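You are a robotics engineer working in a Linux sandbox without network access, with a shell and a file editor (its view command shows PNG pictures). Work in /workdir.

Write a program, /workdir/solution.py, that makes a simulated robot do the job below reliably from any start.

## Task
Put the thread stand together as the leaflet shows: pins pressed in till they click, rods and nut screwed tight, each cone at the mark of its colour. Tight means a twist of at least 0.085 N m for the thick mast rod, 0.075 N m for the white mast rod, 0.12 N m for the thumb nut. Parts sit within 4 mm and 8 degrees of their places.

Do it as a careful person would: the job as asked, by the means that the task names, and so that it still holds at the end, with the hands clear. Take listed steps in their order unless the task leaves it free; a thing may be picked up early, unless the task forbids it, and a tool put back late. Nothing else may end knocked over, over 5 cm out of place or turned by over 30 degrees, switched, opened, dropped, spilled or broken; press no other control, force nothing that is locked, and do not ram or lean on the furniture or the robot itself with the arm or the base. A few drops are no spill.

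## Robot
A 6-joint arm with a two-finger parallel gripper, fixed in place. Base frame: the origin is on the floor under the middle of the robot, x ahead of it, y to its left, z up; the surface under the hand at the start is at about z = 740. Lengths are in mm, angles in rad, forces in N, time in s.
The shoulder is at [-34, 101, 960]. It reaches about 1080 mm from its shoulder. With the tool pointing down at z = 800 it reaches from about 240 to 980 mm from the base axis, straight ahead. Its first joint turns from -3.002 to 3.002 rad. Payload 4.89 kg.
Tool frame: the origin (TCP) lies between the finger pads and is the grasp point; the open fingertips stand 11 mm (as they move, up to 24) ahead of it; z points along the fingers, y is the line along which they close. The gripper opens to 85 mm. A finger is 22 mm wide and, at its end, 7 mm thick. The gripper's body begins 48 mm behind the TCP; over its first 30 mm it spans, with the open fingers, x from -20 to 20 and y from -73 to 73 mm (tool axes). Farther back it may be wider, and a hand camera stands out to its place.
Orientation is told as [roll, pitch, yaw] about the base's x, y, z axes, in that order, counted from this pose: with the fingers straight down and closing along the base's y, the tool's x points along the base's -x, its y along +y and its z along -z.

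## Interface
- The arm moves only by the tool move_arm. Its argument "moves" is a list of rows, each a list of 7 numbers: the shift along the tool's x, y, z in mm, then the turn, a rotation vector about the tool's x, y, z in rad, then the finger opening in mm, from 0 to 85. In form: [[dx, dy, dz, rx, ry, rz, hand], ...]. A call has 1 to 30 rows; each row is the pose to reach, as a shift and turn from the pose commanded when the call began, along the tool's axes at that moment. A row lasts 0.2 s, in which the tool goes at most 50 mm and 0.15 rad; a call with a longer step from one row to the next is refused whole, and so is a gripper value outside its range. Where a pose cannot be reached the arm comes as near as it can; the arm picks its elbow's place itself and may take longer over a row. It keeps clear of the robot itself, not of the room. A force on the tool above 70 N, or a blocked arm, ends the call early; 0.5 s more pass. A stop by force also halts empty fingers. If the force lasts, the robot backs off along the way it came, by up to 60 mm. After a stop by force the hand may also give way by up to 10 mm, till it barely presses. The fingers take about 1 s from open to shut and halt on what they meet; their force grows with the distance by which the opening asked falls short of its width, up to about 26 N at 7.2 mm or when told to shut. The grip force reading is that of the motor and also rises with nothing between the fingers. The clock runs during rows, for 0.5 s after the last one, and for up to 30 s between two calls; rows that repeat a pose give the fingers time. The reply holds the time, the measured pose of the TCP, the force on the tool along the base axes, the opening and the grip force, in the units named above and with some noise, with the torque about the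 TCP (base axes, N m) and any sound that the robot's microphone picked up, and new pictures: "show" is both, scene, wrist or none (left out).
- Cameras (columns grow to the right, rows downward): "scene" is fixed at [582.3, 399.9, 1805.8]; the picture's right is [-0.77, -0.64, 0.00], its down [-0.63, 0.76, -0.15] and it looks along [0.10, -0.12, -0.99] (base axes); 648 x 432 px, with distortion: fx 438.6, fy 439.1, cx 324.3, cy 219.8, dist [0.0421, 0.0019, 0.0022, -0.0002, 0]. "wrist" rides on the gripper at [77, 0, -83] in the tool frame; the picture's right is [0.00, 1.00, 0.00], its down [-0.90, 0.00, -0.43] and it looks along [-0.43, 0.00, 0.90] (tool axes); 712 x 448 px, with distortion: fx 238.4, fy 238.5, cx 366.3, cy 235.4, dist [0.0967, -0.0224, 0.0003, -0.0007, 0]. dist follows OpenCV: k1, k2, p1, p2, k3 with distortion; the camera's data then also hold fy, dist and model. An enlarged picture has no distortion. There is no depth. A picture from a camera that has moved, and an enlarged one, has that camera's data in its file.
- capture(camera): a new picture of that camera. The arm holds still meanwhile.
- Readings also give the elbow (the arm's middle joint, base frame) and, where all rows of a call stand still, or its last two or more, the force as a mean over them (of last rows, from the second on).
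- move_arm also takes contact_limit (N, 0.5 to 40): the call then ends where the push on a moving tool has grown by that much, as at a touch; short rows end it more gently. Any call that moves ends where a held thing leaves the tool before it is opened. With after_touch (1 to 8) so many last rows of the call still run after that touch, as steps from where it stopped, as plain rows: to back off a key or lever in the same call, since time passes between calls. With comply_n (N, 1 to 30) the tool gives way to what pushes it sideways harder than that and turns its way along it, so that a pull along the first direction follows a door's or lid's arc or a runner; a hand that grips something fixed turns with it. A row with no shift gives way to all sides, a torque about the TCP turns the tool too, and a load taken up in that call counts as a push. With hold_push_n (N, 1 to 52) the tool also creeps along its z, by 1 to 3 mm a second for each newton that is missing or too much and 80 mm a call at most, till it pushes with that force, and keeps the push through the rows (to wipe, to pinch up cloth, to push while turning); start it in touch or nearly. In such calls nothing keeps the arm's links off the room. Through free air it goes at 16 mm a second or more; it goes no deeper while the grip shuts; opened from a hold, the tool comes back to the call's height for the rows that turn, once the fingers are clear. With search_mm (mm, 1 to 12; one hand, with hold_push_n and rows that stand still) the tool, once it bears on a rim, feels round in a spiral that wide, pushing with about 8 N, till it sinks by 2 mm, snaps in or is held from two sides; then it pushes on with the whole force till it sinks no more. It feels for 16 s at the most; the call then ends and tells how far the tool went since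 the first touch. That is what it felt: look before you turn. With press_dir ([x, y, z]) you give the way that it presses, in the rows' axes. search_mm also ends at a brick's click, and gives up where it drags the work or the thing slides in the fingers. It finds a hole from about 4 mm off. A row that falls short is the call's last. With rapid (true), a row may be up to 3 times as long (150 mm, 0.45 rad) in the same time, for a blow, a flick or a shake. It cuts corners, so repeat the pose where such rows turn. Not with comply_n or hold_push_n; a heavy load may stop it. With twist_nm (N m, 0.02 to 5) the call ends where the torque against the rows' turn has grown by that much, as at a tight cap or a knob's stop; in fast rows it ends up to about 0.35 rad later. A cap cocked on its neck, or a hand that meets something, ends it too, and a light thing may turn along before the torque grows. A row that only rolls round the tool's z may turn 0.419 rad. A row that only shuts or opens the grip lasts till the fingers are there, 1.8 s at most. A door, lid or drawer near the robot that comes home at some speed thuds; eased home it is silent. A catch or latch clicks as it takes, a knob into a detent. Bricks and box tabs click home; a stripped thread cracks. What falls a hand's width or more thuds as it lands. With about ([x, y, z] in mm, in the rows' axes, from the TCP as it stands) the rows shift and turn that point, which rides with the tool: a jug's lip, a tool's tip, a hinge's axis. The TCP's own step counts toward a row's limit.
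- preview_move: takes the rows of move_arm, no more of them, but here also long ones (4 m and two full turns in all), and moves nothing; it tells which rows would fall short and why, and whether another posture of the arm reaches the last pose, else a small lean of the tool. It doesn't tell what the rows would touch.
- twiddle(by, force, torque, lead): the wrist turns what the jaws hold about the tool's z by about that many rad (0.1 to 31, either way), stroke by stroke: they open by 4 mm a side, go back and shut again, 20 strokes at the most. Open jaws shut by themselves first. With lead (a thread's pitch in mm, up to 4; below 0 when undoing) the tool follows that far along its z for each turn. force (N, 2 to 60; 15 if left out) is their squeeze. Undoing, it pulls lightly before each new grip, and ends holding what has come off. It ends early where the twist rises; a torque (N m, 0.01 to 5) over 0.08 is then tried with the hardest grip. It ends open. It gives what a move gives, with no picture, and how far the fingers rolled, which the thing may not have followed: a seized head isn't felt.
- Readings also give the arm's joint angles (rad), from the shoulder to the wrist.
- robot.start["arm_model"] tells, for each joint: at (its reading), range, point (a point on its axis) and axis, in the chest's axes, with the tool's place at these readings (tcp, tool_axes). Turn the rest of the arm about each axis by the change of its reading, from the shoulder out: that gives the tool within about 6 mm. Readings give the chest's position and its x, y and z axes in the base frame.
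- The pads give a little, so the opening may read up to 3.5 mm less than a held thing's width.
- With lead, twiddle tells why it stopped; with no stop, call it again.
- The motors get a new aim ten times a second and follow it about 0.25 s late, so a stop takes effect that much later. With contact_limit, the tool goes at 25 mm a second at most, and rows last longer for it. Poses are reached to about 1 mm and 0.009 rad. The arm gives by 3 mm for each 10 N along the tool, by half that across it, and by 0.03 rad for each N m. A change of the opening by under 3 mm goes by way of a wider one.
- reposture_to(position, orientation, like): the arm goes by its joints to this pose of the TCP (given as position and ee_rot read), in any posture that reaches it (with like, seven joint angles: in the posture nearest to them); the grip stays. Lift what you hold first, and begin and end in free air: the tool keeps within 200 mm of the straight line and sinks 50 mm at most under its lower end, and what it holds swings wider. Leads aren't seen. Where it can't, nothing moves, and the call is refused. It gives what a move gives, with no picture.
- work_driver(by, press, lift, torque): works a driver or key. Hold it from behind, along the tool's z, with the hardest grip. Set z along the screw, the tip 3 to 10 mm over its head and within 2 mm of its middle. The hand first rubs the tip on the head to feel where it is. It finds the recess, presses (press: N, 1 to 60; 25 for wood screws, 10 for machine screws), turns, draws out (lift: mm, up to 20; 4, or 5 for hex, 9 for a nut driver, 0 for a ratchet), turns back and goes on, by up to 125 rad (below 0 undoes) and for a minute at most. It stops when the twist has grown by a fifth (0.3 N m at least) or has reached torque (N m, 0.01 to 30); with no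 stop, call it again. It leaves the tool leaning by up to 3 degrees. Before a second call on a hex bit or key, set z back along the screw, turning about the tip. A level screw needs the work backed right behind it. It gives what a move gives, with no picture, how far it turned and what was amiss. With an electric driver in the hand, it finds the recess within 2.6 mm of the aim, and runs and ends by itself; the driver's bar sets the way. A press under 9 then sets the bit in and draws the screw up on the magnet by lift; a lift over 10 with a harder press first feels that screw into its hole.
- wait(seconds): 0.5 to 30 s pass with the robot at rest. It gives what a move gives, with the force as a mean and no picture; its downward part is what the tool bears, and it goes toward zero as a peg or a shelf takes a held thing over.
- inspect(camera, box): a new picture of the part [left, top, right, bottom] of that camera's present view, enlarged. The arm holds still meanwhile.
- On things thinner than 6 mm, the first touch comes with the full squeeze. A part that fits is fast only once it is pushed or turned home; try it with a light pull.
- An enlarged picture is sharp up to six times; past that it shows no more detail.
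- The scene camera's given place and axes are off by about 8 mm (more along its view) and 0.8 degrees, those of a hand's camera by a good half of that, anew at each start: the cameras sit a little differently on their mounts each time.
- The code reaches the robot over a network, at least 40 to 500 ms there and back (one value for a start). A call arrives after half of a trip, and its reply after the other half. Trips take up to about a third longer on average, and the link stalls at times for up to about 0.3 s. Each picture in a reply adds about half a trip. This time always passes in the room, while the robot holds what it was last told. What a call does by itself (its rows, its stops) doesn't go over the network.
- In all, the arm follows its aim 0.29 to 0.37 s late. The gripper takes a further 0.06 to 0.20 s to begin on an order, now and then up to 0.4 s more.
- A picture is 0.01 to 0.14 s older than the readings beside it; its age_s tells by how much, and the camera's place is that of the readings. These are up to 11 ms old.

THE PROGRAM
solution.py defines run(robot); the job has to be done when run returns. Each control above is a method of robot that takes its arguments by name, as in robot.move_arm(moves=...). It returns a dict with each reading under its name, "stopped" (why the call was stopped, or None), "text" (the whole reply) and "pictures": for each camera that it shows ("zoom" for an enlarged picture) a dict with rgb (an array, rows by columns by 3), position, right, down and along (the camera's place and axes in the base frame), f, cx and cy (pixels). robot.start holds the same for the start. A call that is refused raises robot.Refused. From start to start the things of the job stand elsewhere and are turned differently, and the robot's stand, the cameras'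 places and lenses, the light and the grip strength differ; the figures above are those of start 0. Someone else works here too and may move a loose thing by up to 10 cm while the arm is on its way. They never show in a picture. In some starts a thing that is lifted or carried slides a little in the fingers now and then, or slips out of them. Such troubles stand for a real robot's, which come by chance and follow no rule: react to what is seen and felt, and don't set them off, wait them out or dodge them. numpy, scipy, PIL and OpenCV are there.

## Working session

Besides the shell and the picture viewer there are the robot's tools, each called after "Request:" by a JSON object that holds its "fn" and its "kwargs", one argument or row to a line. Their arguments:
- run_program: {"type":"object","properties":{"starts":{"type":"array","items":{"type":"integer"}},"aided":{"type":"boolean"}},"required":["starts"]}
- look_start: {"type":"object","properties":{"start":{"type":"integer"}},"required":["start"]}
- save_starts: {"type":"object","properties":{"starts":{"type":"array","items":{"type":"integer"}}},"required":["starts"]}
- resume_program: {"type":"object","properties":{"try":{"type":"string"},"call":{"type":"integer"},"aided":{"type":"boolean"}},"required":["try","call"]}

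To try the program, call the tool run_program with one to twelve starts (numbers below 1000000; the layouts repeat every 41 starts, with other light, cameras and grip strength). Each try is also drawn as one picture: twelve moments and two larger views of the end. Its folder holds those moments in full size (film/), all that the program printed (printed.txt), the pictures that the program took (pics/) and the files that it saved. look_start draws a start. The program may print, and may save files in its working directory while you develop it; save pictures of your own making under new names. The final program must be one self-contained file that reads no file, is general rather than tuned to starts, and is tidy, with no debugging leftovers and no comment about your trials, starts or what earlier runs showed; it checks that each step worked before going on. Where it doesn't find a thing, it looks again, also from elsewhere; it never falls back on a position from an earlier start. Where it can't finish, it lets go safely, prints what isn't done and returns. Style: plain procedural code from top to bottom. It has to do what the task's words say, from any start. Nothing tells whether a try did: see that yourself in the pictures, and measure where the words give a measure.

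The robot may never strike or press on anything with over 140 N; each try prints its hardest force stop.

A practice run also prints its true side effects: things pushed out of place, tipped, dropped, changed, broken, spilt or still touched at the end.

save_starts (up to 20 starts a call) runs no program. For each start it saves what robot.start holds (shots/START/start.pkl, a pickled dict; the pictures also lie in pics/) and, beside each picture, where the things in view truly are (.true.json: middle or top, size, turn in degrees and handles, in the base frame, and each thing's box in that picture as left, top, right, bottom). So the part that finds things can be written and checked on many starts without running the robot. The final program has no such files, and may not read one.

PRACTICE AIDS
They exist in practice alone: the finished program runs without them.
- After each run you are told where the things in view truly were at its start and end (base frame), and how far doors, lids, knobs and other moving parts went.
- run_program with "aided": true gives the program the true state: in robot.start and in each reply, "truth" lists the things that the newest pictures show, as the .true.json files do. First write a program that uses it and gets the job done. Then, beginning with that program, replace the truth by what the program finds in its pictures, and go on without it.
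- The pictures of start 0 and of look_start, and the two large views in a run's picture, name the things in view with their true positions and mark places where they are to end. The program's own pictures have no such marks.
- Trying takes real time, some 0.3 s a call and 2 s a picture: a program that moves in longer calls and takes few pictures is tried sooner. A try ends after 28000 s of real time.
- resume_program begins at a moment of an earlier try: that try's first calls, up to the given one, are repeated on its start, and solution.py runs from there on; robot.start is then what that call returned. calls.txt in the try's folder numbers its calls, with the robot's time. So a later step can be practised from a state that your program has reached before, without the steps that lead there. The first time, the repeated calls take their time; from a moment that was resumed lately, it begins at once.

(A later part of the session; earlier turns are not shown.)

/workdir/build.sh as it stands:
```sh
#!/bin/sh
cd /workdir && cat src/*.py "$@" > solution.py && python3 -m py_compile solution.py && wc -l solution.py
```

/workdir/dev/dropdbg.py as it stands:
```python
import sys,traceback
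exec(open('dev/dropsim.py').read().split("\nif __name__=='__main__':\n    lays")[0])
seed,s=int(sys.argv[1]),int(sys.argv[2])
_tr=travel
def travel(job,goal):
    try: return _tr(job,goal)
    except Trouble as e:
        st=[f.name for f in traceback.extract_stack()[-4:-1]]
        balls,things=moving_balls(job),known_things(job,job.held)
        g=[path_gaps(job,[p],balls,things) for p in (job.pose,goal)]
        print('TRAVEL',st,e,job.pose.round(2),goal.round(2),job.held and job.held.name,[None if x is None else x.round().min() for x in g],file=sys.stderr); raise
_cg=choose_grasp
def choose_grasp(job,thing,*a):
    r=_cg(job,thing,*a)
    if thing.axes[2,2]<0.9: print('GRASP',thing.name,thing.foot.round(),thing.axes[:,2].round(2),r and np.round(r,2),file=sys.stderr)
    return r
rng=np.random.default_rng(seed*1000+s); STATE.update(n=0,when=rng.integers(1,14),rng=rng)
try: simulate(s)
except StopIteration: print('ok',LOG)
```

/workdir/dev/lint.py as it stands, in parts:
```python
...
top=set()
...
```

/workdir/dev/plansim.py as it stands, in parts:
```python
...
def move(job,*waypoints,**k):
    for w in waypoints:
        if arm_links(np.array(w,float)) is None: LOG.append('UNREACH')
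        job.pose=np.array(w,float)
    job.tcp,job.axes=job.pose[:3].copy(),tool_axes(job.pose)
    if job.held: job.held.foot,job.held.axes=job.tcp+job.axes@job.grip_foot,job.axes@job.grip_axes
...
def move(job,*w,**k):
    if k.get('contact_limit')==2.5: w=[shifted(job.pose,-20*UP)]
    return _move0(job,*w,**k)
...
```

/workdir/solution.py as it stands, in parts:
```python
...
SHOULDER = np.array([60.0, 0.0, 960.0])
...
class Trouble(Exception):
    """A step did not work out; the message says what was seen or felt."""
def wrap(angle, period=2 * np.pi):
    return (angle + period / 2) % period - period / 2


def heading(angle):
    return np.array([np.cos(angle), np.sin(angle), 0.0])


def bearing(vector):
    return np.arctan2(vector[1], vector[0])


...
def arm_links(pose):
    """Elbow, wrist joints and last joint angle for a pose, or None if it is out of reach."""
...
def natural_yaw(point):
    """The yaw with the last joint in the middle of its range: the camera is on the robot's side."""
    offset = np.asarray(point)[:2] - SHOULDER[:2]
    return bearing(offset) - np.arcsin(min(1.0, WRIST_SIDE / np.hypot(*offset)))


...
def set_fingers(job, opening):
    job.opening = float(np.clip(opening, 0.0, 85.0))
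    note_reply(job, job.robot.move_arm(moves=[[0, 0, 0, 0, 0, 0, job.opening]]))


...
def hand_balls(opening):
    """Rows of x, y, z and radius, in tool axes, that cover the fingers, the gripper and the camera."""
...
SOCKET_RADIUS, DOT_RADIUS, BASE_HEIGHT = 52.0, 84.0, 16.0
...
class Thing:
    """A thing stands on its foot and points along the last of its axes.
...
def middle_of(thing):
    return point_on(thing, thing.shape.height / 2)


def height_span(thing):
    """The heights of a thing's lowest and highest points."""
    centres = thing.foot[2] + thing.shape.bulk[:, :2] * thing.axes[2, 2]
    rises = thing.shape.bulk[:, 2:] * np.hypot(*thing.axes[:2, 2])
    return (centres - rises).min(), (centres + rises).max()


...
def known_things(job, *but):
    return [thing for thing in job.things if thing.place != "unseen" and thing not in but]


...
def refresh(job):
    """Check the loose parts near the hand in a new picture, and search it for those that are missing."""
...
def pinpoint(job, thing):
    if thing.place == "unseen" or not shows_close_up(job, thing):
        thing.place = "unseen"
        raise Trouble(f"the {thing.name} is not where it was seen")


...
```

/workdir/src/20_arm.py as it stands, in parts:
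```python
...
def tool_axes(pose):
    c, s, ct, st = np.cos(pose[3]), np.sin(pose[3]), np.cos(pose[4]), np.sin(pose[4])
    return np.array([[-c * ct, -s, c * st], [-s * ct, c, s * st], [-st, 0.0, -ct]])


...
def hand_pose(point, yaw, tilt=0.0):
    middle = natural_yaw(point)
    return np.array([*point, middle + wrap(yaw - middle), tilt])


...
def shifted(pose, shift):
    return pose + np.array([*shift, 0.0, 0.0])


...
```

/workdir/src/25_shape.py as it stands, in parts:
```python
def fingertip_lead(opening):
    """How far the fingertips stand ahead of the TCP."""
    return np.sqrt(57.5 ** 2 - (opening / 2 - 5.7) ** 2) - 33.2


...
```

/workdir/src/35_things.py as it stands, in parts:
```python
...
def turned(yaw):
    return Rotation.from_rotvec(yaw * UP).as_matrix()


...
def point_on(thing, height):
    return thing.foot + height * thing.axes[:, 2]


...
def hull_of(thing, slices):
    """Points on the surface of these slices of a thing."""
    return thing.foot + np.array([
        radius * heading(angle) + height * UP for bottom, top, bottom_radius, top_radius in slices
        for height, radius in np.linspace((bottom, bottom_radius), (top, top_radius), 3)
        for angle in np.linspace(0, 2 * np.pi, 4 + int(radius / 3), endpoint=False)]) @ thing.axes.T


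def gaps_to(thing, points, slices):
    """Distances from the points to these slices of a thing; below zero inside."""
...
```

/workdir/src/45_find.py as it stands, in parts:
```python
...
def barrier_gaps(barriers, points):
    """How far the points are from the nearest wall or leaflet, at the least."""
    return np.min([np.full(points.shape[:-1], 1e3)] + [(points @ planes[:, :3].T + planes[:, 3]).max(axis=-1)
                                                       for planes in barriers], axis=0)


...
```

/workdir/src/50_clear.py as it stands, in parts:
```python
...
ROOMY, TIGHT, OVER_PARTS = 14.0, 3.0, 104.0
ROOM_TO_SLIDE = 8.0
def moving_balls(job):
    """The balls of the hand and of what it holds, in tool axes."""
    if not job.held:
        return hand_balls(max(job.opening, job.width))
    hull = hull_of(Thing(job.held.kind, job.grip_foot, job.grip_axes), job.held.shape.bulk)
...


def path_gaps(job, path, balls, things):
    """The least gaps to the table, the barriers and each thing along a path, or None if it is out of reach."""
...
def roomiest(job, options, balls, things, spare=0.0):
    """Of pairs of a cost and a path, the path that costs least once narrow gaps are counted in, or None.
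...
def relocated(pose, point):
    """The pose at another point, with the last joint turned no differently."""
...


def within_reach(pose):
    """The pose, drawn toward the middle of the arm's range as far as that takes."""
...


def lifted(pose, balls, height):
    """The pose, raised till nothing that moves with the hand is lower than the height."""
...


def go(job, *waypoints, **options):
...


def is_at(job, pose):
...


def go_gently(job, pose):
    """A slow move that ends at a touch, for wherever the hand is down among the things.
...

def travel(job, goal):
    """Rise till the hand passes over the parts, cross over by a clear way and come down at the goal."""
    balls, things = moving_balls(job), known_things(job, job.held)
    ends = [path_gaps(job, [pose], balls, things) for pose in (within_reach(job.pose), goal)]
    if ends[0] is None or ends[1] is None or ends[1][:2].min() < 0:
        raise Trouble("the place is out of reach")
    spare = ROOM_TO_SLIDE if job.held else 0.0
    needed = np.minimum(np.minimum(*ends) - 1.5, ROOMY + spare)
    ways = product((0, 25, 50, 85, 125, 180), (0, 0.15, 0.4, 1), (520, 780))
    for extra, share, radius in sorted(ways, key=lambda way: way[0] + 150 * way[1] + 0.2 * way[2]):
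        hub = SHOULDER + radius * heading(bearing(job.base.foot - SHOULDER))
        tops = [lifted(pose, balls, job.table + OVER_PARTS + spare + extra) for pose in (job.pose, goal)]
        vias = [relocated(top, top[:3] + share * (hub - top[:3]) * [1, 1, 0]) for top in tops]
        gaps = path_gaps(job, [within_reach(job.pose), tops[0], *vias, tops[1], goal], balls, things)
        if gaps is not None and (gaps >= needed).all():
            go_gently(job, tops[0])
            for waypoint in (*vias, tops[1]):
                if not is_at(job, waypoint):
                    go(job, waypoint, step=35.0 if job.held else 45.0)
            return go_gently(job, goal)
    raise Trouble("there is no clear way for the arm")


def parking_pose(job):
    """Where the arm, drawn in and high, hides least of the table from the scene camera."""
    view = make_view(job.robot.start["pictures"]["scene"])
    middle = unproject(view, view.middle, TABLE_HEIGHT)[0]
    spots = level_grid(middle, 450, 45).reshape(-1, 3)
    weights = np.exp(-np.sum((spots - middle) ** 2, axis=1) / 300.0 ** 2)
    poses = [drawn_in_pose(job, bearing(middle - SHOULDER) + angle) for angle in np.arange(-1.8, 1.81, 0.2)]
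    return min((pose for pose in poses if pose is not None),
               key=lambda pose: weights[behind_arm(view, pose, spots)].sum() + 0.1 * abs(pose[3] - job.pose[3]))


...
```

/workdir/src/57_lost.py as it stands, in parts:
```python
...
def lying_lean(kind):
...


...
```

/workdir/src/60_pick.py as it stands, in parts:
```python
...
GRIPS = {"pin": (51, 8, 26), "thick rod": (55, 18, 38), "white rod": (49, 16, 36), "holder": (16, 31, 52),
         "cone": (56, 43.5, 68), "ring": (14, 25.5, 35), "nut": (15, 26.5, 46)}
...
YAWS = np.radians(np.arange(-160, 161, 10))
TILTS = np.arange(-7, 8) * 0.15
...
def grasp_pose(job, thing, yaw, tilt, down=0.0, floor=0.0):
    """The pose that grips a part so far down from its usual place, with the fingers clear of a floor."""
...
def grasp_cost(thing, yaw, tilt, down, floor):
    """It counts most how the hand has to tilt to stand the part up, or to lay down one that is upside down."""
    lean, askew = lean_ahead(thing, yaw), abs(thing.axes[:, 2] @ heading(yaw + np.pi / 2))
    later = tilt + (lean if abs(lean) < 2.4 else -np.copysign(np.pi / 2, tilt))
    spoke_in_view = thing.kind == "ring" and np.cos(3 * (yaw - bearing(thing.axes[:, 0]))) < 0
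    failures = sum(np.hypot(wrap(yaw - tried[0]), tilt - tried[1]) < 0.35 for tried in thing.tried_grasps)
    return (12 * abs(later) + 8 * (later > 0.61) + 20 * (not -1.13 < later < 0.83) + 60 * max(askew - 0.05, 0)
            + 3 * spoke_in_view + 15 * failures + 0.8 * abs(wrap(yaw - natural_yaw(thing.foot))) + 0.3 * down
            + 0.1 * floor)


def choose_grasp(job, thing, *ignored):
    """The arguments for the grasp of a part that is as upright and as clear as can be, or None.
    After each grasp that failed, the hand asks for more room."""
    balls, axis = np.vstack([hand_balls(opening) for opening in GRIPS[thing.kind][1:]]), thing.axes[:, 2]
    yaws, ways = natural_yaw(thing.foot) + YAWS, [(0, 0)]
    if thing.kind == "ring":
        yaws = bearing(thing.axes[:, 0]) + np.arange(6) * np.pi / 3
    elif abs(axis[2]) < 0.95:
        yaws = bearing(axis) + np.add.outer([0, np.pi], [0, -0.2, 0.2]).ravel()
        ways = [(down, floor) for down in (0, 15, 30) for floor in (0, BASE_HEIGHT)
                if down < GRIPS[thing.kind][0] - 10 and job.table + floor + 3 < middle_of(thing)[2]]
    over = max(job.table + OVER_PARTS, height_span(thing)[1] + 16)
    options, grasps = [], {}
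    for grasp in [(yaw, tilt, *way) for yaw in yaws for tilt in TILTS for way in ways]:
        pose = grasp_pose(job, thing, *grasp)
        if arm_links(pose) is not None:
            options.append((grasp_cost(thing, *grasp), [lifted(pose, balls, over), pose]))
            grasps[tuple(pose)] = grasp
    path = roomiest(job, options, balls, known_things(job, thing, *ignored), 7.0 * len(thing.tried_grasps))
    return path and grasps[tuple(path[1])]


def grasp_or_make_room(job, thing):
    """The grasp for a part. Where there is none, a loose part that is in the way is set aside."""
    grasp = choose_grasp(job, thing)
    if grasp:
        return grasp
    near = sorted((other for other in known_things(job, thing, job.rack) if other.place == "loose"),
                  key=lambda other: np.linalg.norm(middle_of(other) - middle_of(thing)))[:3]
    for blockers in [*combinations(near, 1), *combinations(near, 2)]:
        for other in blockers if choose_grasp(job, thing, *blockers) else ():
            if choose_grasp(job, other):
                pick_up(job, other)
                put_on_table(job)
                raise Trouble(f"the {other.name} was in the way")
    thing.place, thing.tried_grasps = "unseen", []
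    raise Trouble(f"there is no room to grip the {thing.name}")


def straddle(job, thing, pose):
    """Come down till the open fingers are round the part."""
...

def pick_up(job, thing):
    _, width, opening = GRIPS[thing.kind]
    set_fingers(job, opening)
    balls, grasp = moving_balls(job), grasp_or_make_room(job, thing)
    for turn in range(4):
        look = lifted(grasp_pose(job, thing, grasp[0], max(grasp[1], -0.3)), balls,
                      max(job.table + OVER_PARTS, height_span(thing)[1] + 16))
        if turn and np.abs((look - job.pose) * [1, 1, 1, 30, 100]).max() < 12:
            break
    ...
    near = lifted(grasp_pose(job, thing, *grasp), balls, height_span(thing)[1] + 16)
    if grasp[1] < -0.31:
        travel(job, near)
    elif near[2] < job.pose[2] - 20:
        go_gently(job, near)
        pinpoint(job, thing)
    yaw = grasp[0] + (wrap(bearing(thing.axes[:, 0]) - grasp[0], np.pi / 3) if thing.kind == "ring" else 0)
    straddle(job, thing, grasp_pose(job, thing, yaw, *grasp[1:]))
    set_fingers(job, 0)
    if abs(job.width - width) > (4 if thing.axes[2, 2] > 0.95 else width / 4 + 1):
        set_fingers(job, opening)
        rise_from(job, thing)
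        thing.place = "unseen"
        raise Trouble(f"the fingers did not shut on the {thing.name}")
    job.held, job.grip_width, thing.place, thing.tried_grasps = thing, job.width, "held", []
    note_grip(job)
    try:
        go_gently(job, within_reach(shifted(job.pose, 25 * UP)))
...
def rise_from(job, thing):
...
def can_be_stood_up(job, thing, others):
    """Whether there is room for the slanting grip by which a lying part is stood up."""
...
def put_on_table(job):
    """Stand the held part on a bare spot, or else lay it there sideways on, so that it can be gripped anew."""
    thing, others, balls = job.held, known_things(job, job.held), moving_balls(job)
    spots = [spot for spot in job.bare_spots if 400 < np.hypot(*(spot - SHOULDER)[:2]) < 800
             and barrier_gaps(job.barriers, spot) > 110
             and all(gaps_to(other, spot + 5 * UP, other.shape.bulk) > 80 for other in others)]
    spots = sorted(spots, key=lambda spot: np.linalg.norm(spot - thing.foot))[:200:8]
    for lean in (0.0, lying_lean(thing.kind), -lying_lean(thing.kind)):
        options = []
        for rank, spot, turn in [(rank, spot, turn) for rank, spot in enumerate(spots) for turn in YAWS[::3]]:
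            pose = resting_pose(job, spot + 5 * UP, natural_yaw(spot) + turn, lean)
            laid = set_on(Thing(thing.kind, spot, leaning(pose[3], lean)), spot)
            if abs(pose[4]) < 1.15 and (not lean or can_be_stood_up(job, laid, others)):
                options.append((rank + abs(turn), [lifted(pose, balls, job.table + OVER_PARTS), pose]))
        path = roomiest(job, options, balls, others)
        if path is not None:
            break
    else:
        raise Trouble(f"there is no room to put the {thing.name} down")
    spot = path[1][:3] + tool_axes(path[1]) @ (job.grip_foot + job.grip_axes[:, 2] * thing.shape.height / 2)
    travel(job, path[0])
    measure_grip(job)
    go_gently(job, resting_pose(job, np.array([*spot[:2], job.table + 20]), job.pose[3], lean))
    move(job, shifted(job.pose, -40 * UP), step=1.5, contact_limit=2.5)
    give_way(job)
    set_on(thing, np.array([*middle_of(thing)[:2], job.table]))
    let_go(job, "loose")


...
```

```bash
cd /workdir && cp -r src tmp/src_run031 && python3 - <<'EOF'
def sub(p,old,new):
    t=open(p).read(); assert t.count(old)==1,(p,old,t.count(old)); open(p,'w').write(t.replace(old,new))
t=open('src/50_clear.py').read()
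old=t[t.index('def travel(job, goal):'):t.index('def parking_pose')]
new='''def plan_way(job, goal):
    """The waypoints of the lowest way to the goal that is roomy, or else of the roomiest that is clear."""
    balls, things = moving_balls(job), known_things(job, job.held)
    ends = [path_gaps(job, [pose], balls, things) for pose in (within_reach(job.pose), goal)]
    if ends[0] is None or ends[1] is None or ends[1][:2].min() < 0:
        raise Trouble("the place is out of reach")
    spare = ROOM_TO_SLIDE if job.held else 0.0
    wanted, narrow = np.minimum(np.minimum(*ends) - 1.5, ROOMY + spare), []
    ways = product((0, 25, 50, 85, 125, 180), (0, 0.15, 0.4, 1), (520, 780))
    for extra, share, radius in sorted(ways, key=lambda way: way[0] + 150 * way[1] + 0.2 * way[2]):
        hub = SHOULDER + radius * heading(bearing(job.base.foot - SHOULDER))
        tops = [lifted(pose, balls, job.table + OVER_PARTS + spare + extra) for pose in (job.pose, goal)]
        way = [tops[0], *(relocated(top, top[:3] + share * (hub - top[:3]) * [1, 1, 0]) for top in tops), tops[1]]
        gaps = path_gaps(job, [within_reach(job.pose), *way, goal], balls, things)
        if gaps is not None and (gaps >= wanted).all():
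            return way
        if gaps is not None and (gaps >= np.minimum(wanted, TIGHT)).all():
            narrow.append((np.linalg.norm(np.maximum(wanted - gaps, 0)), way))
    if not narrow:
        raise Trouble("there is no clear way for the arm")
    return min(narrow, key=lambda pair: pair[0])[1]


def travel(job, goal):
    """Rise till the hand passes over the parts, cross over by a clear way and come down at the goal."""
    top, *across = plan_way(job, goal)
    go_gently(job, top)
    for waypoint in across:
        if not is_at(job, waypoint):
            go(job, waypoint, step=35.0 if job.held else 45.0)
    go_gently(job, goal)


'''
sub('src/50_clear.py',old,new)

t=open('src/60_pick.py').read()
old=t[t.index('def choose_grasp('):t.index('def grasp_or_make_room')]
new='''def narrow_opening(thing, down):
    """The least opening that passes safely round a part, so far down from where it is usually gripped."""
    level = GRIPS[thing.kind][0] - down
    return 7 + 2 * max(np.interp(np.clip(level - 12, bottom, top), (bottom, top), radii)
                       for bottom, top, *radii in thing.shape.slices if bottom < level + 12 and top > level - 12)


def clear_height(job, thing):
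    return max(job.table + OVER_PARTS, height_span(thing)[1] + 16)


def choose_grasp(job, thing, *ignored):
    """Yaw, tilt, way down the part, floor and opening of a grasp that is as upright and as clear as can be,
    or None. After each grasp that failed, the hand asks for more room."""
    (height, width, wide), axis = GRIPS[thing.kind], thing.axes[:, 2]
    yaws, downs, floors = natural_yaw(thing.foot) + YAWS, [0], [0]
    if thing.kind == "ring":
        yaws = bearing(thing.axes[:, 0]) + np.arange(6) * np.pi / 3
    elif abs(axis[2]) < 0.95:
        yaws = bearing(axis) + np.add.outer([0, np.pi], [0, -0.2, 0.2]).ravel()
        downs += [down for down in (15, 30, 40, -12, -24) if 8 < height - down < thing.shape.slices[:, 1].max() - 5]
        floors += [BASE_HEIGHT] * bool(job.table + BASE_HEIGHT + 3 < middle_of(thing)[2])
    for opening, some in [(wide, downs[:3]), *((min(wide, narrow_opening(thing, down)), [down]) for down in downs)]:
        balls, options, grasps = np.vstack([hand_balls(opening), hand_balls(width)]), [], {}
        for grasp in product(yaws, TILTS, some, floors):
            pose = grasp_pose(job, thing, *grasp)
            if arm_links(pose) is not None:
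                options.append((grasp_cost(thing, *grasp), [lifted(pose, balls, clear_height(job, thing)), pose]))
                grasps[tuple(pose)] = (*grasp, opening)
        path = roomiest(job, options, balls, known_things(job, thing, *ignored), 7.0 * len(thing.tried_grasps))
        if path is not None:
            return grasps[tuple(path[1])]
    return None


'''
sub('src/60_pick.py',old,new)
sub('src/60_pick.py',"+ 0.3 * down\n            + 0.1 * floor)","\n            + 0.3 * abs(down) + 0.1 * floor)")
sub('src/60_pick.py',"natural_yaw(thing.foot))) \n","natural_yaw(thing.foot)))\n")
t=open('src/60_pick.py').read()
old=t[t.index('def pick_up('):t.index('    set_fingers(job, 0)\n    if abs(job.width - width)')]
new='''def looking_pose(job, thing, yaw, tilt, down):
    """A clear pose over a grasp, tilted so that the hand camera sees the part if there is room for that."""
    balls = moving_balls(job)
    options = [(100 * rank + extra, [lifted(grasp_pose(job, thing, yaw, lean, down), balls,
                                            clear_height(job, thing) + extra)])
               for rank, lean in enumerate((max(tilt, -0.3), 0.0, tilt)) for extra in (0, 40, 80, 120)]
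    path = roomiest(job, options, balls, known_things(job, thing))
    if path is None:
        raise Trouble(f"there is no room to look at the {thing.name}")
    return path[0]


def pick_up(job, thing):
    _, width, wide = GRIPS[thing.kind]
    set_fingers(job, wide)
    grasp = grasp_or_make_room(job, thing)
    for turn in range(4):
        look = looking_pose(job, thing, *grasp[:3])
        if turn and np.abs((look - job.pose) * [1, 1, 1, 30, 100]).max() < 12:
            break
        travel(job, look)
        refresh(job)
        pinpoint(job, thing)
        grasp = grasp_or_make_room(job, thing)
    thing.tried_grasps.append(grasp)
    yaw, tilt, down, floor, opening = grasp
    if opening < wide:
        set_fingers(job, opening)
    near = lifted(grasp_pose(job, thing, yaw, tilt, down, floor), moving_balls(job), height_span(thing)[1] + 16)
    if np.abs((near - job.pose) * [1, 1, 0.6, 30, 100]).max() > 12:
        travel(job, near)
        if tilt > -0.31:
            pinpoint(job, thing)
    yaw += wrap(bearing(thing.axes[:, 0]) - yaw, np.pi / 3) if thing.kind == "ring" else 0
    straddle(job, thing, grasp_pose(job, thing, yaw, tilt, down, floor))
'''
sub('src/60_pick.py',old,new)
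EOF
./build.sh; python3 dev/lint.py; python3 - <<'EOF'
import solution as s
for k in s.GRIPS:
    t=s.Thing(k,[0,0,0]); h=s.GRIPS[k][0]
    print(k,s.GRIPS[k],[(d,round(s.narrow_opening(t,d),1)) for d in (0,15,30,40,-12,-24) if d==0 or 8<h-d<t.shape.height-5])
EOF
(OMP_NUM_THREADS=1 timeout 560 python3 dev/dropsim.py 0 2 1 2 > tmp/ps0.txt 2>&1 &  OMP_NUM_THREADS=1 timeout 560 python3 dev/dropsim.py 1 2 1 2 > tmp/ps1.txt 2>&1; wait); cat tmp/ps0.txt tmp/ps1.txt | cut -c1-260 | grep -v " ok |"; cat tmp/ps0.txt tmp/ps1.txt | wc -l
```

```text
1980 solution.py
unused top: []
attrs never read: set()
long: []
pin (51, 8, 26) [(0, np.float64(15.0)), (15, np.float64(15.0)), (30, np.float64(15.0)), (40, np.float64(15.0)), (-12, np.float64(15.0))]
thick rod (55, 18, 38) [(0, np.float64(25.0)), (15, np.float64(25.0)), (30, np.float64(25.0)), (40, np.float64(25.0)), (-12, np.float64(25.0)), (-24, np.float64(25.0))]
white rod (49, 16, 36) [(0, np.float64(23.0)), (15, np.float64(23.0)), (30, np.float64(23.0)), (40, np.float64(23.0)), (-12, np.float64(23.0)), (-24, np.float64(23.0))]
holder (16, 31, 52) [(0, np.float64(38.2)), (-12, np.float64(35.7))]
cone (56, 43.5, 68) [(0, np.float64(51.7)), (15, np.float64(54.3)), (30, np.float64(56.9)), (40, np.float64(57.4)), (-12, np.float64(49.6))]
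ring (14, 25.5, 35) [(0, np.float64(32.0))]
nut (15, 26.5, 46) [(0, np.float64(32.8))]
seed 1 36 None FAIL there is no room to grip the holder | DROP holder rel[-11, 121, 0] lean98 yaw-5 wall363 rack66 | dropped. there is no room to grip the holder. 
seed 1 40 None FAIL there is no room to grip the pin | DROP pin rel[-188, 124, 0] lean90 yaw-125 wall289 rack5 | dropped. there is no room to grip the pin. 
seed 1 49 None FAIL there is no room to grip the nut | DROP nut rel[77, 80, 0] lean90 yaw138 wall262 rack157 | dropped. there is no room to grip the nut. 
seed 1 19 None FAIL there is no room to grip the holder | DROP holder rel[116, 10, 0] lean98 yaw-78 wall220 rack252 | dropped. there is no room to grip the holder. 
seed 2 19 None FAIL there is no room to grip the pin | DROP pin rel[-12, 98, 0] lean90 yaw-161 wall348 rack110 | dropped. there is no room to grip the pin. 
65
```

```bash
cd /workdir && python3 - <<'EOF'
def sub(p,old,new):
    t=open(p).read(); assert t.count(old)==1,(p,old,t.count(old)); open(p,'w').write(t.replace(old,new))
sub('src/60_pick.py','''def grasp_or_make_room(job, thing):
    """The grasp for a part. Where there is none, a loose part that is in the way is set aside."""
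''','''def room_round(job, thing, shift):
    """How much room a part would have after a shift, to other things, the walls and the table's sides."""
    hull = hull_of(thing, thing.shape.slices) + shift
    return min(barrier_gaps(job.barriers, hull).min() - 30,
               *(-(hull @ side[:3] + side[3]).max() - 30 for side in job.table_sides),
               *(gaps_to(other, hull, other.shape.bulk).min() for other in known_things(job, thing)))


def push_clear(job, thing):
    """Push a lying part lengthwise with the shut fingertips, if that gives it more room."""
    balls, options = hand_balls(0), []
    for sign, length in product((1, -1), (30, 60, 100, 160)):
        way = bearing(sign * thing.axes[:, 2])
        room = room_round(job, thing, length * heading(way))
        rear = point_on(thing, thing.shape.height * (sign < 0))
        rear[2] = max(rear[2] - 0.7 * thing.shape.slices[:, 2].max(), job.table + 1.5) + fingertip_lead(0)
        for aside, quarter in product((0, -4, 4, -8, 8), range(4)) if room > room_round(job, thing, 0) + 5 else ():
            start = hand_pose(rear + turned(way) @ [-21, aside, 0], way + quarter * np.pi / 2)
            options.append((abs(aside) + 0.1 * length - min(room, 35),
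                            [lifted(start, balls, clear_height(job, thing)), start,
                             shifted(start, (length + 10) * heading(way))]))
    path = roomiest(job, options, balls, known_things(job, thing))
    if path is not None:
        set_fingers(job, 0)
        travel(job, path[0])
        go_gently(job, path[1])
        thing.foot, thing.place = thing.foot + (path[2] - path[1])[:3], "unseen"
        move(job, path[2], step=4.0, contact_limit=4)
        go_gently(job, shifted(job.pose, 5 * heading(bearing(path[1] - path[2]))))
        rise_from(job, thing)


def grasp_or_make_room(job, thing):
    """The grasp for a part. Where there is none, a loose part that is in the way is set aside,
    or else the part itself is pushed clear."""
''')
sub('src/60_pick.py','''    thing.place, thing.tried_grasps = "unseen", []
''','''    if abs(thing.axes[2, 2]) < 0.5 and not thing.tried_grasps:
        push_clear(job, thing)
    thing.place, thing.tried_grasps = "unseen", []
''')
EOF
./build.sh; python3 dev/lint.py; for a in "1 36" "1 40" "1 49" "1 19" "2 19"; do python3 dev/dropdbg.py $a 2>&1 | cut -c1-220 | head -7; done
```

```text
2015 solution.py
unused top: []
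attrs never read: set()
long: []
GRASP holder [634. 253. 757.] [ 0.    0.99 -0.14] None
GRASP holder [634. 253. 757.] [ 0.    0.99 -0.14] None
GRASP holder [634. 253. 757.] [ 0.    0.99 -0.14] None
GRASP holder [634. 253. 757.] [ 0.    0.99 -0.14] None
GRASP holder [634. 253. 757.] [ 0.    0.99 -0.14] None
GRASP holder [634. 253. 757.] [ 0.    0.99 -0.14] None
GRASP holder [634. 253. 757.] [ 0.    0.99 -0.14] None
GRASP pin [ 379. -524.  744.] [ 0.38 -0.92 -0.  ] None
GRASP pin [ 379. -524.  744.] [ 0.38 -0.92 -0.  ] None
GRASP pin [ 379. -524.  744.] [ 0.38 -0.92 -0.  ] None
GRASP pin [ 379. -524.  744.] [ 0.38 -0.92 -0.  ] None
GRASP pin [ 379. -524.  744.] [ 0.38 -0.92 -0.  ] None
GRASP pin [ 379. -524.  744.] [ 0.38 -0.92 -0.  ] None
GRASP pin [ 379. -524.  744.] [ 0.38 -0.92 -0.  ] None
GRASP nut [ 656. -300.  753.] [0.5  0.87 0.  ] None
GRASP nut [ 656. -300.  753.] [0.5  0.87 0.  ] None
GRASP nut [ 656. -300.  753.] [0.5  0.87 0.  ] None
GRASP nut [ 656. -300.  753.] [0.5  0.87 0.  ] None
GRASP nut [ 656. -300.  753.] [0.5  0.87 0.  ] None
GRASP nut [ 656. -300.  753.] [0.5  0.87 0.  ] None
GRASP nut [ 656. -300.  753.] [0.5  0.87 0.  ] None
GRASP holder [176. 689. 756.] [ 0.49  0.86 -0.14] None
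GRASP holder [176. 689. 756.] [ 0.49  0.86 -0.14] None
GRASP holder [176. 689. 756.] [ 0.49  0.86 -0.14] None
GRASP holder [176. 689. 756.] [ 0.49  0.86 -0.14] None
GRASP holder [176. 689. 756.] [ 0.49  0.86 -0.14] None
GRASP holder [176. 689. 756.] [ 0.49  0.86 -0.14] None
GRASP holder [176. 689. 756.] [ 0.49  0.86 -0.14] None
GRASP pin [189. 567. 744.] [ 0.92 -0.38  0.  ] None
GRASP pin [189. 567. 744.] [ 0.92 -0.38  0.  ] None
GRASP pin [189. 567. 744.] [ 0.92 -0.38  0.  ] None
GRASP pin [189. 567. 744.] [ 0.92 -0.38  0.  ] None
GRASP pin [189. 567. 744.] [ 0.92 -0.38  0.  ] None
GRASP pin [189. 567. 744.] [ 0.92 -0.38  0.  ] None
GRASP pin [189. 567. 744.] [ 0.92 -0.38  0.  ] None
```

```bash
cd /workdir && sed -i 's/    if abs(thing.axes\[2, 2\]) < 0.5 and not thing.tried_grasps:/    if abs(thing.axes[2, 2]) < 0.5:/' src/60_pick.py && ./build.sh && for a in "1 36" "1 40" "1 49" "1 19" "2 19"; do python3 dev/dropdbg.py $a 2>&1 | cut -c1-250 | uniq | tail -4; done
```

```text
2015 solution.py
GRASP holder [634. 253. 757.] [ 0.    0.99 -0.14] None
GRASP holder [634. 213. 757.] [ 0.    0.99 -0.14] [ 4.71  0.75  0.    0.   52.  ]
ok ['DROP holder rel[-11, 121, 0] lean98 yaw-5 wall363 rack66', 'put holder']
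GRASP pin [ 379. -524.  744.] [ 0.38 -0.92 -0.  ] None
GRASP pin [ 421. -626.  744.] [ 0.38 -0.92 -0.  ] [ 2.16  0.45  0.    0.   26.  ]
ok ['DROP pin rel[-188, 124, 0] lean90 yaw-125 wall289 rack5', 'put pin']
GRASP nut [ 656. -300.  753.] [0.5  0.87 0.  ] None
49 None FAIL there is no room to grip the nut | DROP nut rel[77, 80, 0] lean90 yaw138 wall262 rack157 | dropped. there is no room to grip the nut. 
GRASP holder [176. 689. 756.] [ 0.49  0.86 -0.14] None
GRASP holder [231. 785. 756.] [ 0.49  0.86 -0.14] [ 1.05 -0.3   0.    0.   52.  ]
GRASP holder [ 55. 609. 756.] [ 0.79  0.59 -0.14] [ 3.78  0.75  0.    0.   52.  ]
ok ['DROP holder rel[116, 10, 0] lean98 yaw-78 wall220 rack252', 'put holder', 'put holder']
GRASP pin [189. 567. 744.] [ 0.92 -0.38  0.  ] None
GRASP pin [ 88. 610. 744.] [ 0.92 -0.38  0.  ] [ 2.75  0.6   0.    0.   26.  ]
ok ['DROP pin rel[-12, 98, 0] lean90 yaw-161 wall348 rack110', 'put pin']
```

```bash
cd /workdir && python3 - <<'EOF'
t=open('src/60_pick.py').read()
old=t[t.index('def push_clear('):t.index('def grasp_or_make_room')]
new='''def push_clear(job, thing):
    """Push a lying part lengthwise with the shut fingertips, if that gives it more room."""
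    balls, over, options = hand_balls(0), clear_height(job, thing), []
    for sign, length in product((1, -1), (30, 60, 100, 160)):
        way = bearing(sign * thing.axes[:, 2])
        room = room_round(job, thing, length * heading(way))
        if room < room_round(job, thing, 0) + 5:
            continue
        rear = point_on(thing, thing.shape.height * (sign < 0))
        rear[2] = max(rear[2] - 0.7 * thing.shape.slices[:, 2].max(), job.table + 1.5)
        for aside, yaw, tilt in product((0, -4, 4, -8, 8), way + np.arange(4) * np.pi / 2, (0, -0.45, 0.45)):
            tips = rear + turned(way) @ [-21, aside, 11 * abs(np.sin(tilt))]
            start = hand_pose(tips - fingertip_lead(0) * tool_axes([0, 0, 0, yaw, tilt])[:, 2], yaw, tilt)
            end = shifted(start, (length + 10) * heading(way))
            options.append((abs(aside) + 20 * abs(tilt) + 0.1 * length - min(room, 35),
                            [lifted(start, balls, over), start, end, lifted(end, balls, over)]))
    path = roomiest(job, options, balls, known_things(job, thing))
    if path is not None:
        set_fingers(job, 0)
        travel(job, path[0])
        go_gently(job, path[1])
        thing.foot, thing.place = thing.foot + (path[2] - path[1])[:3], "unseen"
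        move(job, path[2], step=4.0, contact_limit=4)
        go_gently(job, shifted(job.pose, 5 * heading(bearing(path[1] - path[2]))))
        rise_from(job, thing)


'''
open('src/60_pick.py','w').write(t.replace(old,new))
EOF
./build.sh; python3 dev/lint.py; for a in "1 49"; do python3 dev/dropdbg.py $a 2>&1 | cut -c1-250 | uniq | tail -4; done
(OMP_NUM_THREADS=1 timeout 540 python3 dev/dropsim.py 0 2 3 4 5 > tmp/ps0.txt 2>&1 &  OMP_NUM_THREADS=1 timeout 540 python3 dev/dropsim.py 1 2 3 4 5 > tmp/ps1.txt 2>&1; wait); cat tmp/ps0.txt tmp/ps1.txt | cut -c1-260 | grep -v " ok |"; cat tmp/ps0.txt tmp/ps1.txt | wc -l
```

```text
2018 solution.py
unused top: []
attrs never read: set()
long: []
GRASP nut [ 656. -300.  753.] [0.5  0.87 0.  ] None
GRASP nut [ 601. -396.  753.] [0.5  0.87 0.  ] [ 4.19  0.15  0.    0.   46.  ]
GRASP nut [ 623. -399.  753.] [ 0.83  0.56 -0.  ] [ 0.6  -1.05  0.    0.   46.  ]
ok ['DROP nut rel[77, 80, 0] lean90 yaw138 wall262 rack157', 'put nut', 'put nut']
seed 4 51 None FAIL there is no room to grip the holder | DROP holder rel[-41, -12, 16] lean98 yaw10 wall230 rack124 | dropped. there is no room to grip the holder. 
seed 3 55 None FAIL there is no room to grip the holder | DROP holder rel[-23, 13, 16] lean98 yaw56 wall270 rack92 | dropped. there is no room to grip the holder. 
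/workdir/dev/dropsim.py:21: RuntimeWarning: invalid value encountered in arccos
  LOG.append(f'DROP {t.name} rel{np.round((p-job.base.foot)@job.base.axes).astype(int).tolist()} lean{np.degrees(np.arccos(axes[2,2])):.0f} yaw{np.degrees(bearing(axes[:,2]@job.base.axes)):.0f} wall{barrier_gaps(job.barriers,h).min():.0f} rack{gaps_to(job.rack
seed 4 55 None FAIL there is no room to put the blue cone down | DROP blue cone rel[-43, -15, 16] lean180 yaw-94 wall239 rack83 put blue cone put blue cone put blue cone put blue cone put blue cone put blue cone put blue cone put blue cone put blue cone | drop
seed 4 57 None FAIL there is no room to grip the red cone | DROP red cone rel[235, -258, 0] lean94 yaw59 wall20 rack426 | dropped. there is no room to grip the red cone. 
115
```

```bash
cd /workdir && ./build.sh && python3 dev/lint.py; python3 dev/dropdbg.py 4 55 2>&1 | cut -c1-250 | uniq | tail -6; cat src/60_pick.py | sed -n 1,175p
```

```text
2018 solution.py
unused top: []
attrs never read: set()
long: []
GRASP blue cone [686. 132. 841.] [ 0. -0. -1.] [ 1.04  0.15  0.    0.   68.  ]
55 None FAIL there is no room to put the blue cone down | DROP blue cone rel[-43, -15, 16] lean180 yaw-94 wall239 rack83 put blue cone put blue cone put blue cone put blue cone put blue cone put blue cone put blue cone put blue cone put blue cone | d
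# ---------------------------------------------------------------- picking up and setting down

# Height of the point between the pads, the part's width there, and the opening to come down with.
GRIPS = {"pin": (51, 8, 26), "thick rod": (55, 18, 38), "white rod": (49, 16, 36), "holder": (16, 31, 52),
         "cone": (56, 43.5, 68), "ring": (14, 25.5, 35), "nut": (15, 26.5, 46)}
PAD_LEAD = 12.0
ARM_GIVE = np.array([0.15, 0.15, 0.3])
YAWS = np.radians(np.arange(-160, 161, 10))
TILTS = np.arange(-7, 8) * 0.15


def lean_ahead(thing, yaw):
    """How far a thing leans toward a heading."""
    return np.arctan2(thing.axes[:, 2] @ heading(yaw), thing.axes[2, 2])


def tips_below(width, tilt):
    """How far the fingers' lowest corners are below the point between the pads."""
    return (fingertip_lead(width) - PAD_LEAD) * np.cos(tilt) + 11 * abs(np.sin(tilt))


def grasp_pose(job, thing, yaw, tilt, down=0.0, floor=0.0):
    """The pose that grips a part so far down from its usual place, with the fingers clear of a floor."""
    height, width, _ = GRIPS[thing.kind]
    point = point_on(thing, max(height - down, 2 + tips_below(width, tilt + lean_ahead(thing, yaw))))
    if thing.kind == "ring":
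        point = point + 6.5 * np.sign(np.cos(3 * (yaw - bearing(thing.axes[:, 0])))) * heading(yaw)
    point[2] = max(point[2], max(job.table + floor, height_span(thing)[0]) + 1.2 + tips_below(width, tilt))
    return hand_pose(point - PAD_LEAD * tool_axes([0, 0, 0, yaw, tilt])[:, 2], yaw, tilt)


def grasp_cost(thing, yaw, tilt, down, floor):
    """It counts most how the hand has to tilt to stand the part up, or to lay down one that is upside down."""
    lean, askew = lean_ahead(thing, yaw), abs(thing.axes[:, 2] @ heading(yaw + np.pi / 2))
    later = tilt + (lean if abs(lean) < 2.4 else -np.copysign(np.pi / 2, tilt))
    spoke_in_view = thing.kind == "ring" and np.cos(3 * (yaw - bearing(thing.axes[:, 0]))) < 0
    failures = sum(np.hypot(wrap(yaw - tried[0]), tilt - tried[1]) < 0.35 for tried in thing.tried_grasps)
    return (12 * abs(later) + 8 * (later > 0.61) + 20 * (not -1.13 < later < 0.83) + 60 * max(askew - 0.05, 0)
            + 3 * spoke_in_view + 15 * failures + 0.8 * abs(wrap(yaw - natural_yaw(thing.foot)))
            + 0.3 * abs(down) + 0.1 * floor)


def narrow_opening(thing, down):
    """The least opening that passes safely round a part, so far down from where it is usually gripped."""
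    level = GRIPS[thing.kind][0] - down
    return 7 + 2 * max(np.interp(np.clip(level - 12, bottom, top), (bottom, top), radii)
                       for bottom, top, *radii in thing.shape.slices if bottom < level + 12 and top > level - 12)


def clear_height(job, thing):
    return max(job.table + OVER_PARTS, height_span(thing)[1] + 16)


def choose_grasp(job, thing, *ignored):
    """Yaw, tilt, way down the part, floor and opening of a grasp that is as upright and as clear as can be,
    or None. After each grasp that failed, the hand asks for more room."""
    (height, width, wide), axis = GRIPS[thing.kind], thing.axes[:, 2]
    yaws, downs, floors = natural_yaw(thing.foot) + YAWS, [0], [0]
    if thing.kind == "ring":
        yaws = bearing(thing.axes[:, 0]) + np.arange(6) * np.pi / 3
    elif abs(axis[2]) < 0.95:
        yaws = bearing(axis) + np.add.outer([0, np.pi], [0, -0.2, 0.2]).ravel()
        downs += [down for down in (15, 30, 40, -12, -24) if 8 < height - down < thing.shape.slices[:, 1].max() - 5]
        floors += [BASE_HEIGHT] * bool(job.table + BASE_HEIGHT + 3 < middle_of(thing)[2])
    for opening, some in [(wide, downs[:3]), *((min(wide, narrow_opening(thing, down)), [down]) for down in downs)]:
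        balls, options, grasps = np.vstack([hand_balls(opening), hand_balls(width)]), [], {}
        for grasp in product(yaws, TILTS, some, floors):
            pose = grasp_pose(job, thing, *grasp)
            if arm_links(pose) is not None:
                options.append((grasp_cost(thing, *grasp), [lifted(pose, balls, clear_height(job, thing)), pose]))
                grasps[tuple(pose)] = (*grasp, opening)
        path = roomiest(job, options, balls, known_things(job, thing, *ignored), 7.0 * len(thing.tried_grasps))
        if path is not None:
            return grasps[tuple(path[1])]
    return None


def room_round(job, thing, shift):
    """How much room a part would have after a shift, to other things, the walls and the table's sides."""
    hull = hull_of(thing, thing.shape.slices) + shift
    return min(barrier_gaps(job.barriers, hull).min() - 30,
               *(-(hull @ side[:3] + side[3]).max() - 30 for side in job.table_sides),
               *(gaps_to(other, hull, other.shape.bulk).min() for other in known_things(job, thing)))


def push_clear(job, thing):
    """Push a lying part lengthwise with the shut fingertips, if that gives it more room."""
    balls, over, options = hand_balls(0), clear_height(job, thing), []
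    for sign, length in product((1, -1), (30, 60, 100, 160)):
        way = bearing(sign * thing.axes[:, 2])
        room = room_round(job, thing, length * heading(way))
        if room < room_round(job, thing, 0) + 5:
            continue
        rear = point_on(thing, thing.shape.height * (sign < 0))
        rear[2] = max(rear[2] - 0.7 * thing.shape.slices[:, 2].max(), job.table + 1.5)
        for aside, yaw, tilt in product((0, -4, 4, -8, 8), way + np.arange(4) * np.pi / 2, (0, -0.45, 0.45)):
            tips = rear + turned(way) @ [-21, aside, 11 * abs(np.sin(tilt))]
            start = hand_pose(tips - fingertip_lead(0) * tool_axes([0, 0, 0, yaw, tilt])[:, 2], yaw, tilt)
            end = shifted(start, (length + 10) * heading(way))
            options.append((abs(aside) + 20 * abs(tilt) + 0.1 * length - min(room, 35),
                            [lifted(start, balls, over), start, end, lifted(end, balls, over)]))
    path = roomiest(job, options, balls, known_things(job, thing))
    if path is not None:
        set_fingers(job, 0)
        travel(job, path[0])
        go_gently(job, path[1])
        thing.foot, thing.place = thing.foot + (path[2] - path[1])[:3], "unseen"
        move(job, path[2], step=4.0, contact_limit=4)
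        go_gently(job, shifted(job.pose, 5 * heading(bearing(path[1] - path[2]))))
        rise_from(job, thing)


def grasp_or_make_room(job, thing):
    """The grasp for a part. Where there is none, a loose part that is in the way is set aside,
    or else the part itself is pushed clear."""
    grasp = choose_grasp(job, thing)
    if grasp:
        return grasp
    near = sorted((other for other in known_things(job, thing, job.rack) if other.place == "loose"),
                  key=lambda other: np.linalg.norm(middle_of(other) - middle_of(thing)))[:3]
    for blockers in [*combinations(near, 1), *combinations(near, 2)]:
        for other in blockers if choose_grasp(job, thing, *blockers) else ():
            if choose_grasp(job, other):
                pick_up(job, other)
                put_on_table(job)
                raise Trouble(f"the {other.name} was in the way")
    if abs(thing.axes[2, 2]) < 0.5:
        push_clear(job, thing)
    thing.place, thing.tried_grasps = "unseen", []
    raise Trouble(f"there is no room to grip the {thing.name}")


def straddle(job, thing, pose):
    """Come down till the open fingers are round the part."""
    over = lifted(pose, moving_balls(job), height_span(thing)[1] + 8)
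    if move(job, over, pose, step=5.0, contact_limit=4) and job.tcp[2] > pose[2] + 3:
        raise Trouble(f"the fingers met something on their way to the {thing.name}")


def looking_pose(job, thing, yaw, tilt, down):
    """A clear pose over a grasp, tilted so that the hand camera sees the part if there is room for that."""
    balls = moving_balls(job)
    options = [(100 * rank + extra, [lifted(grasp_pose(job, thing, yaw, lean, down), balls,
                                            clear_height(job, thing) + extra)])
               for rank, lean in enumerate((max(tilt, -0.3), 0.0, tilt)) for extra in (0, 40, 80, 120)]
    path = roomiest(job, options, balls, known_things(job, thing))
    if path is None:
        raise Trouble(f"there is no room to look at the {thing.name}")
    return path[0]


def pick_up(job, thing):
    _, width, wide = GRIPS[thing.kind]
    set_fingers(job, wide)
    grasp = grasp_or_make_room(job, thing)
    for turn in range(4):
        look = looking_pose(job, thing, *grasp[:3])
        if turn and np.abs((look - job.pose) * [1, 1, 1, 30, 100]).max() < 12:
            break
        travel(job, look)
        refresh(job)
        pinpoint(job, thing)
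        grasp = grasp_or_make_room(job, thing)
    thing.tried_grasps.append(grasp)
    yaw, tilt, down, floor, opening = grasp
    if opening < wide:
        set_fingers(job, opening)
    near = lifted(grasp_pose(job, thing, yaw, tilt, down, floor), moving_balls(job), height_span(thing)[1] + 16)
    if np.abs((near - job.pose) * [1, 1, 0.6, 30, 100]).max() > 12:
        travel(job, near)
        if tilt > -0.31:
            pinpoint(job, thing)
    yaw += wrap(bearing(thing.axes[:, 0]) - yaw, np.pi / 3) if thing.kind == "ring" else 0
    straddle(job, thing, grasp_pose(job, thing, yaw, tilt, down, floor))
    set_fingers(job, 0)
```

```bash
cd /workdir && python3 - <<'EOF'
def sub(p,old,new):
    t=open(p).read(); assert t.count(old)==1,(p,old,t.count(old)); open(p,'w').write(t.replace(old,new))
sub('src/60_pick.py',"for lean in (0.0, lying_lean(thing.kind), -lying_lean(thing.kind)):","for lean in (0.0, lying_lean(thing.kind), -lying_lean(thing.kind), np.pi):")
sub('src/60_pick.py',"(not lean or can_be_stood_up(job, laid, others))","(lean in (0.0, np.pi) or can_be_stood_up(job, laid, others))")
sub('src/60_pick.py','"""Stand the held part on a bare spot, or else lay it there sideways on, so that it can be gripped anew."""','"""Set the held part down on a bare spot to be gripped anew: upright, else lying, else upside down."""')
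sub('src/60_pick.py',"thing.shape.slices[:, 1].max() - 5]","thing.shape.height - 5]")
EOF
./build.sh; python3 dev/lint.py; python3 dev/dropdbg.py 4 55 2>&1 | cut -c1-250 | uniq | tail -4; cat dev/trace.py | head -120
```

```text
2018 solution.py
unused top: []
attrs never read: set()
long: []
GRASP blue cone [686. 132. 841.] [ 0. -0. -1.] [ 1.04  0.15  0.    0.   68.  ]
GRASP blue cone [812.  77. 825.] [ 0. -0. -1.] [ 1.15 -1.05  0.    0.   68.  ]
GRASP blue cone [696. -93. 766.] [ 0.46 -0.89 -0.07] [-1.1  -1.05  0.    0.   68.  ]
ok ['DROP blue cone rel[-43, -15, 16] lean180 yaw-94 wall239 rack83', 'put blue cone', 'put blue cone']


# ======== development tracing
import time as _time, pickle as _pickle, traceback as _tb
np.set_printoptions(precision=1, suppress=True, linewidth=200)
_LOG=open('trace.txt','w'); _S={'n':0,'depth':0,'truth':None,'job':None,'pic':0}
def _log(*a):
    _LOG.write(f"[{_S['n']}] "+'  '*_S['depth']+' '.join(str(x) for x in a)+'\n'); _LOG.flush()
_KIND={'thread stand base':'base','cone holder':'holder','thread guide ring':'ring','spool pin':'pin','thick mast rod':'thick rod','white mast rod':'white rod','thumb nut':'nut','pin block':'rack'}
def _name(t): return _KIND.get(t['name'],t['name'].replace('thread ',''))
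def _true(th):
    if not _S['truth']: return ''
    mid=point_on(th,th.shape.height/2)
    c=[(np.linalg.norm(np.array(t['centre'])-mid),i) for i,t in enumerate(_S['truth']) if _name(t)==th.name]
    if not c: return 'true:-'
    t=_S['truth'][min(c)[1]]
    return f"true-est={np.array(t['centre'])-mid} ttilt={t.get('tilt')} tyaw={t.get('yaw')}"
def _fmt(x):
    if isinstance(x,Thing): return f"<{x.name} {x.place} {x.foot} lean{np.degrees(np.arccos(np.clip(x.axes[2,2],-1,1))):.1f}>"
    if isinstance(x,np.ndarray) and x.shape==(5,): return f"{x[:3]}/{x[3]:.2f}/{x[4]:.2f}"
    if isinstance(x,(list,tuple)): return '['+' '.join(_fmt(y) for y in x[:4])+']'
    if isinstance(x,SimpleNamespace): return getattr(x,'name','')
    if isinstance(x,float): return f"{x:.3f}"
    return str(x)[:60]
class _Robot:
    def __init__(s,r): s.r=r; s.start=r.start; s.Refused=r.Refused
    def __getattr__(s,k):
        f=getattr(s.r,k)
        def g(**kw):
            _S['n']+=1; r=f(**kw)
            if r.get('pictures'):
                _S['pic']+=1
                if 'truth' in r: _S['truth']=r['truth']
            else:
                std=('time_s','position','ee_rot','wrist_force','ft_torque','gripper_width','grasp_force','joint angles','elbow','chest','joints allow','stopped','mean force')
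                extra=[l[:110] for l in r['text'].split('\n') if not l.startswith(std)]
                o={a:b for a,b in kw.items() if a!='moves'}
                _log(f". {k[:4]} {len(kw.get('moves',[]))} {o or ''} t={r['time_s']} p={r['position']} F={r.get('mean force',r['wrist_force'])} Tz={r['ft_torque'][2]} w={r['gripper_width']} {str(r['stopped'] or '')[:110]} {extra or ''}")
            return r
        return g
def _wrap(name):
    f=globals()[name]
    def g(*a,**k):
        _log('>',name,*[_fmt(x) for x in a[1:]]); _S['depth']+=1; t=_time.time()
        try: r=f(*a,**k)
        except Trouble as e:
            _S['depth']-=1; _log('!',name,e)
            if 'slipped out' in str(e) and not hasattr(e,'seen'):
                e.seen=1; job=a[0]; job.robot.wait(seconds=3); job.robot.capture(camera='wrist'); w=_S['truth'] or []; job.robot.capture(camera='scene')
                _log('DROP',str(e),'tcp',job.tcp,'base',job.base.foot,{(t['name'],*t['centre'],t.get('tilt')) for t in w+(_S['truth'] or []) if _name(t) in str(e)})
            raise
        _S['depth']-=1
        if r is not None or _time.time()-t>20: _log('<',name,_fmt(r),f"{_time.time()-t:.0f}s")
        return r
    globals()[name]=g
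for _n in 'get_bearings calibrate_hand_camera search refresh travel grasp_or_make_room pick_up let_go put_on_table choose_seating touch_down slide_down feel_into_place holds_against_pull press_held_pin start_thread come_over screw_tight seat_part check_seated do_step locate_stand mean_twist press_with_fingertips gauge_grip follow_chamfer examine new_spots check_stand bring_nearer far_parts'.split():
    if _n in globals(): _wrap(_n)
_confirm,_fit_things,_note_sighting=confirm,fit_things,note_sighting
def fit_things(*a,**k):
    q=_fit_things(*a,**k); _S['q']=q; return q
def confirm(job,view,things,*a,**k):
    f0=things[0].foot.copy(); ok=_confirm(job,view,things,*a,**k)
    _log('confirm' if ok else 'UNCONFIRMED','pic',_S['pic'],_fmt(things[0]),f"q={_S['q']:.2f} moved={things[0].foot-f0}",_true(things[0]))
    return ok
def note_sighting(job,seen):
    if any(t.name==seen.name and t.place=='unseen' for t in job.things): _log('SIGHTED',_fmt(seen),_true(seen))
    _note_sighting(job,seen)
_measure_grip,_fit_held,_locate_rim=measure_grip,fit_held,locate_rim
def fit_held(view,thing,slide):
    r=_fit_held(view,thing,slide)
    if slide is None: _S['view']=view; _S['fits']=[]
    _S['fits'].append(round(r[0],2)); return r
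def measure_grip(job,**k):
    th=job.held; before=copy(th); ok=_measure_grip(job,**k); view=_S['view']
    c=sorted([t for t in _S['truth'] or [] if _name(t)==th.name],key=lambda t:np.linalg.norm(np.array(t['centre'])-middle_of(th)))
    _log('INHAND' if ok else 'INHAND-UNSEEN','pic',_S['pic'],th.name,'q0',_S['fits'][0],'q',max(_S['fits']),'moved',(middle_of(th)-middle_of(before))@job.axes,'lean %.1f'%np.degrees(np.arccos(min(1,th.axes[2,2]))),
         *(('true-est',(np.array(c[0]['centre'])-middle_of(th))@job.axes,'tilt',c[0]['tilt']) if c else ()))
    _pickle.dump(dict(pic=view.given,whole={'f':view.native_focal},mount=job.mount,hand=view.hand,thing=vars(before),truth=c[:1],others=[vars(t) for t in known_things(job,th)]),open(f"grip{_S['pic']:03d}.pkl",'wb'))
    return ok
def locate_rim(job,step):
    p=_locate_rim(job,step)
    if step.support is not job.base: _log('RIM pic',_S['pic'],f"q={_S['q']:.2f}",'seen-model',p-seat_point(step,SEATS[step.kind][0]),'model',_true(step.support))
    return p
_run=run
def run(robot):
    try: _run(_Robot(robot))
    except Exception: _log(_tb.format_exc()); raise

_best_posture,_new_spots2,_examine2=best_posture,new_spots,examine
def best_posture(views,thing,others,places):
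    q,t=_best_posture(views,thing,others,places); _S['views']=views
    _pickle.dump(dict(views=[(v.given,v.hand) for v in views],mount=_S['job'].mount,wood=_S['job'].hand_wood,whole={'f':views[0].native_focal},things=[vars(o) for o in others],places=list(places),thing=vars(t),truth=_S['truth']),open(f"exam{_S['pic']:03d}.pkl",'wb'))
    _log('POSTURE pic',_S['pic'],f"q={q:.2f}",_fmt(t),len(places),_true(t)); return q,t
def examine(job,thing,spot,slope):
    _S['job']=job; ok=_examine2(job,thing,spot,slope)
    _log('NOTE',f"found(lean{np.degrees(np.arccos(np.clip(thing.axes[2,2],-1,1))):.0f} {_true(thing).split('tyaw')[0]})" if ok else 'no'); return ok
def new_spots(job,view):
    r=_new_spots2(job,view); im=view.rgb[...,::-1].copy()
    for p in r: cv2.circle(im,np.int32(project(view,p)).tolist(),25,(0,255,255),1)
    cv2.imwrite(f"spots{_S['pic']:03d}.png",im); _log('NOTE',len(r),'spots'); return r
```

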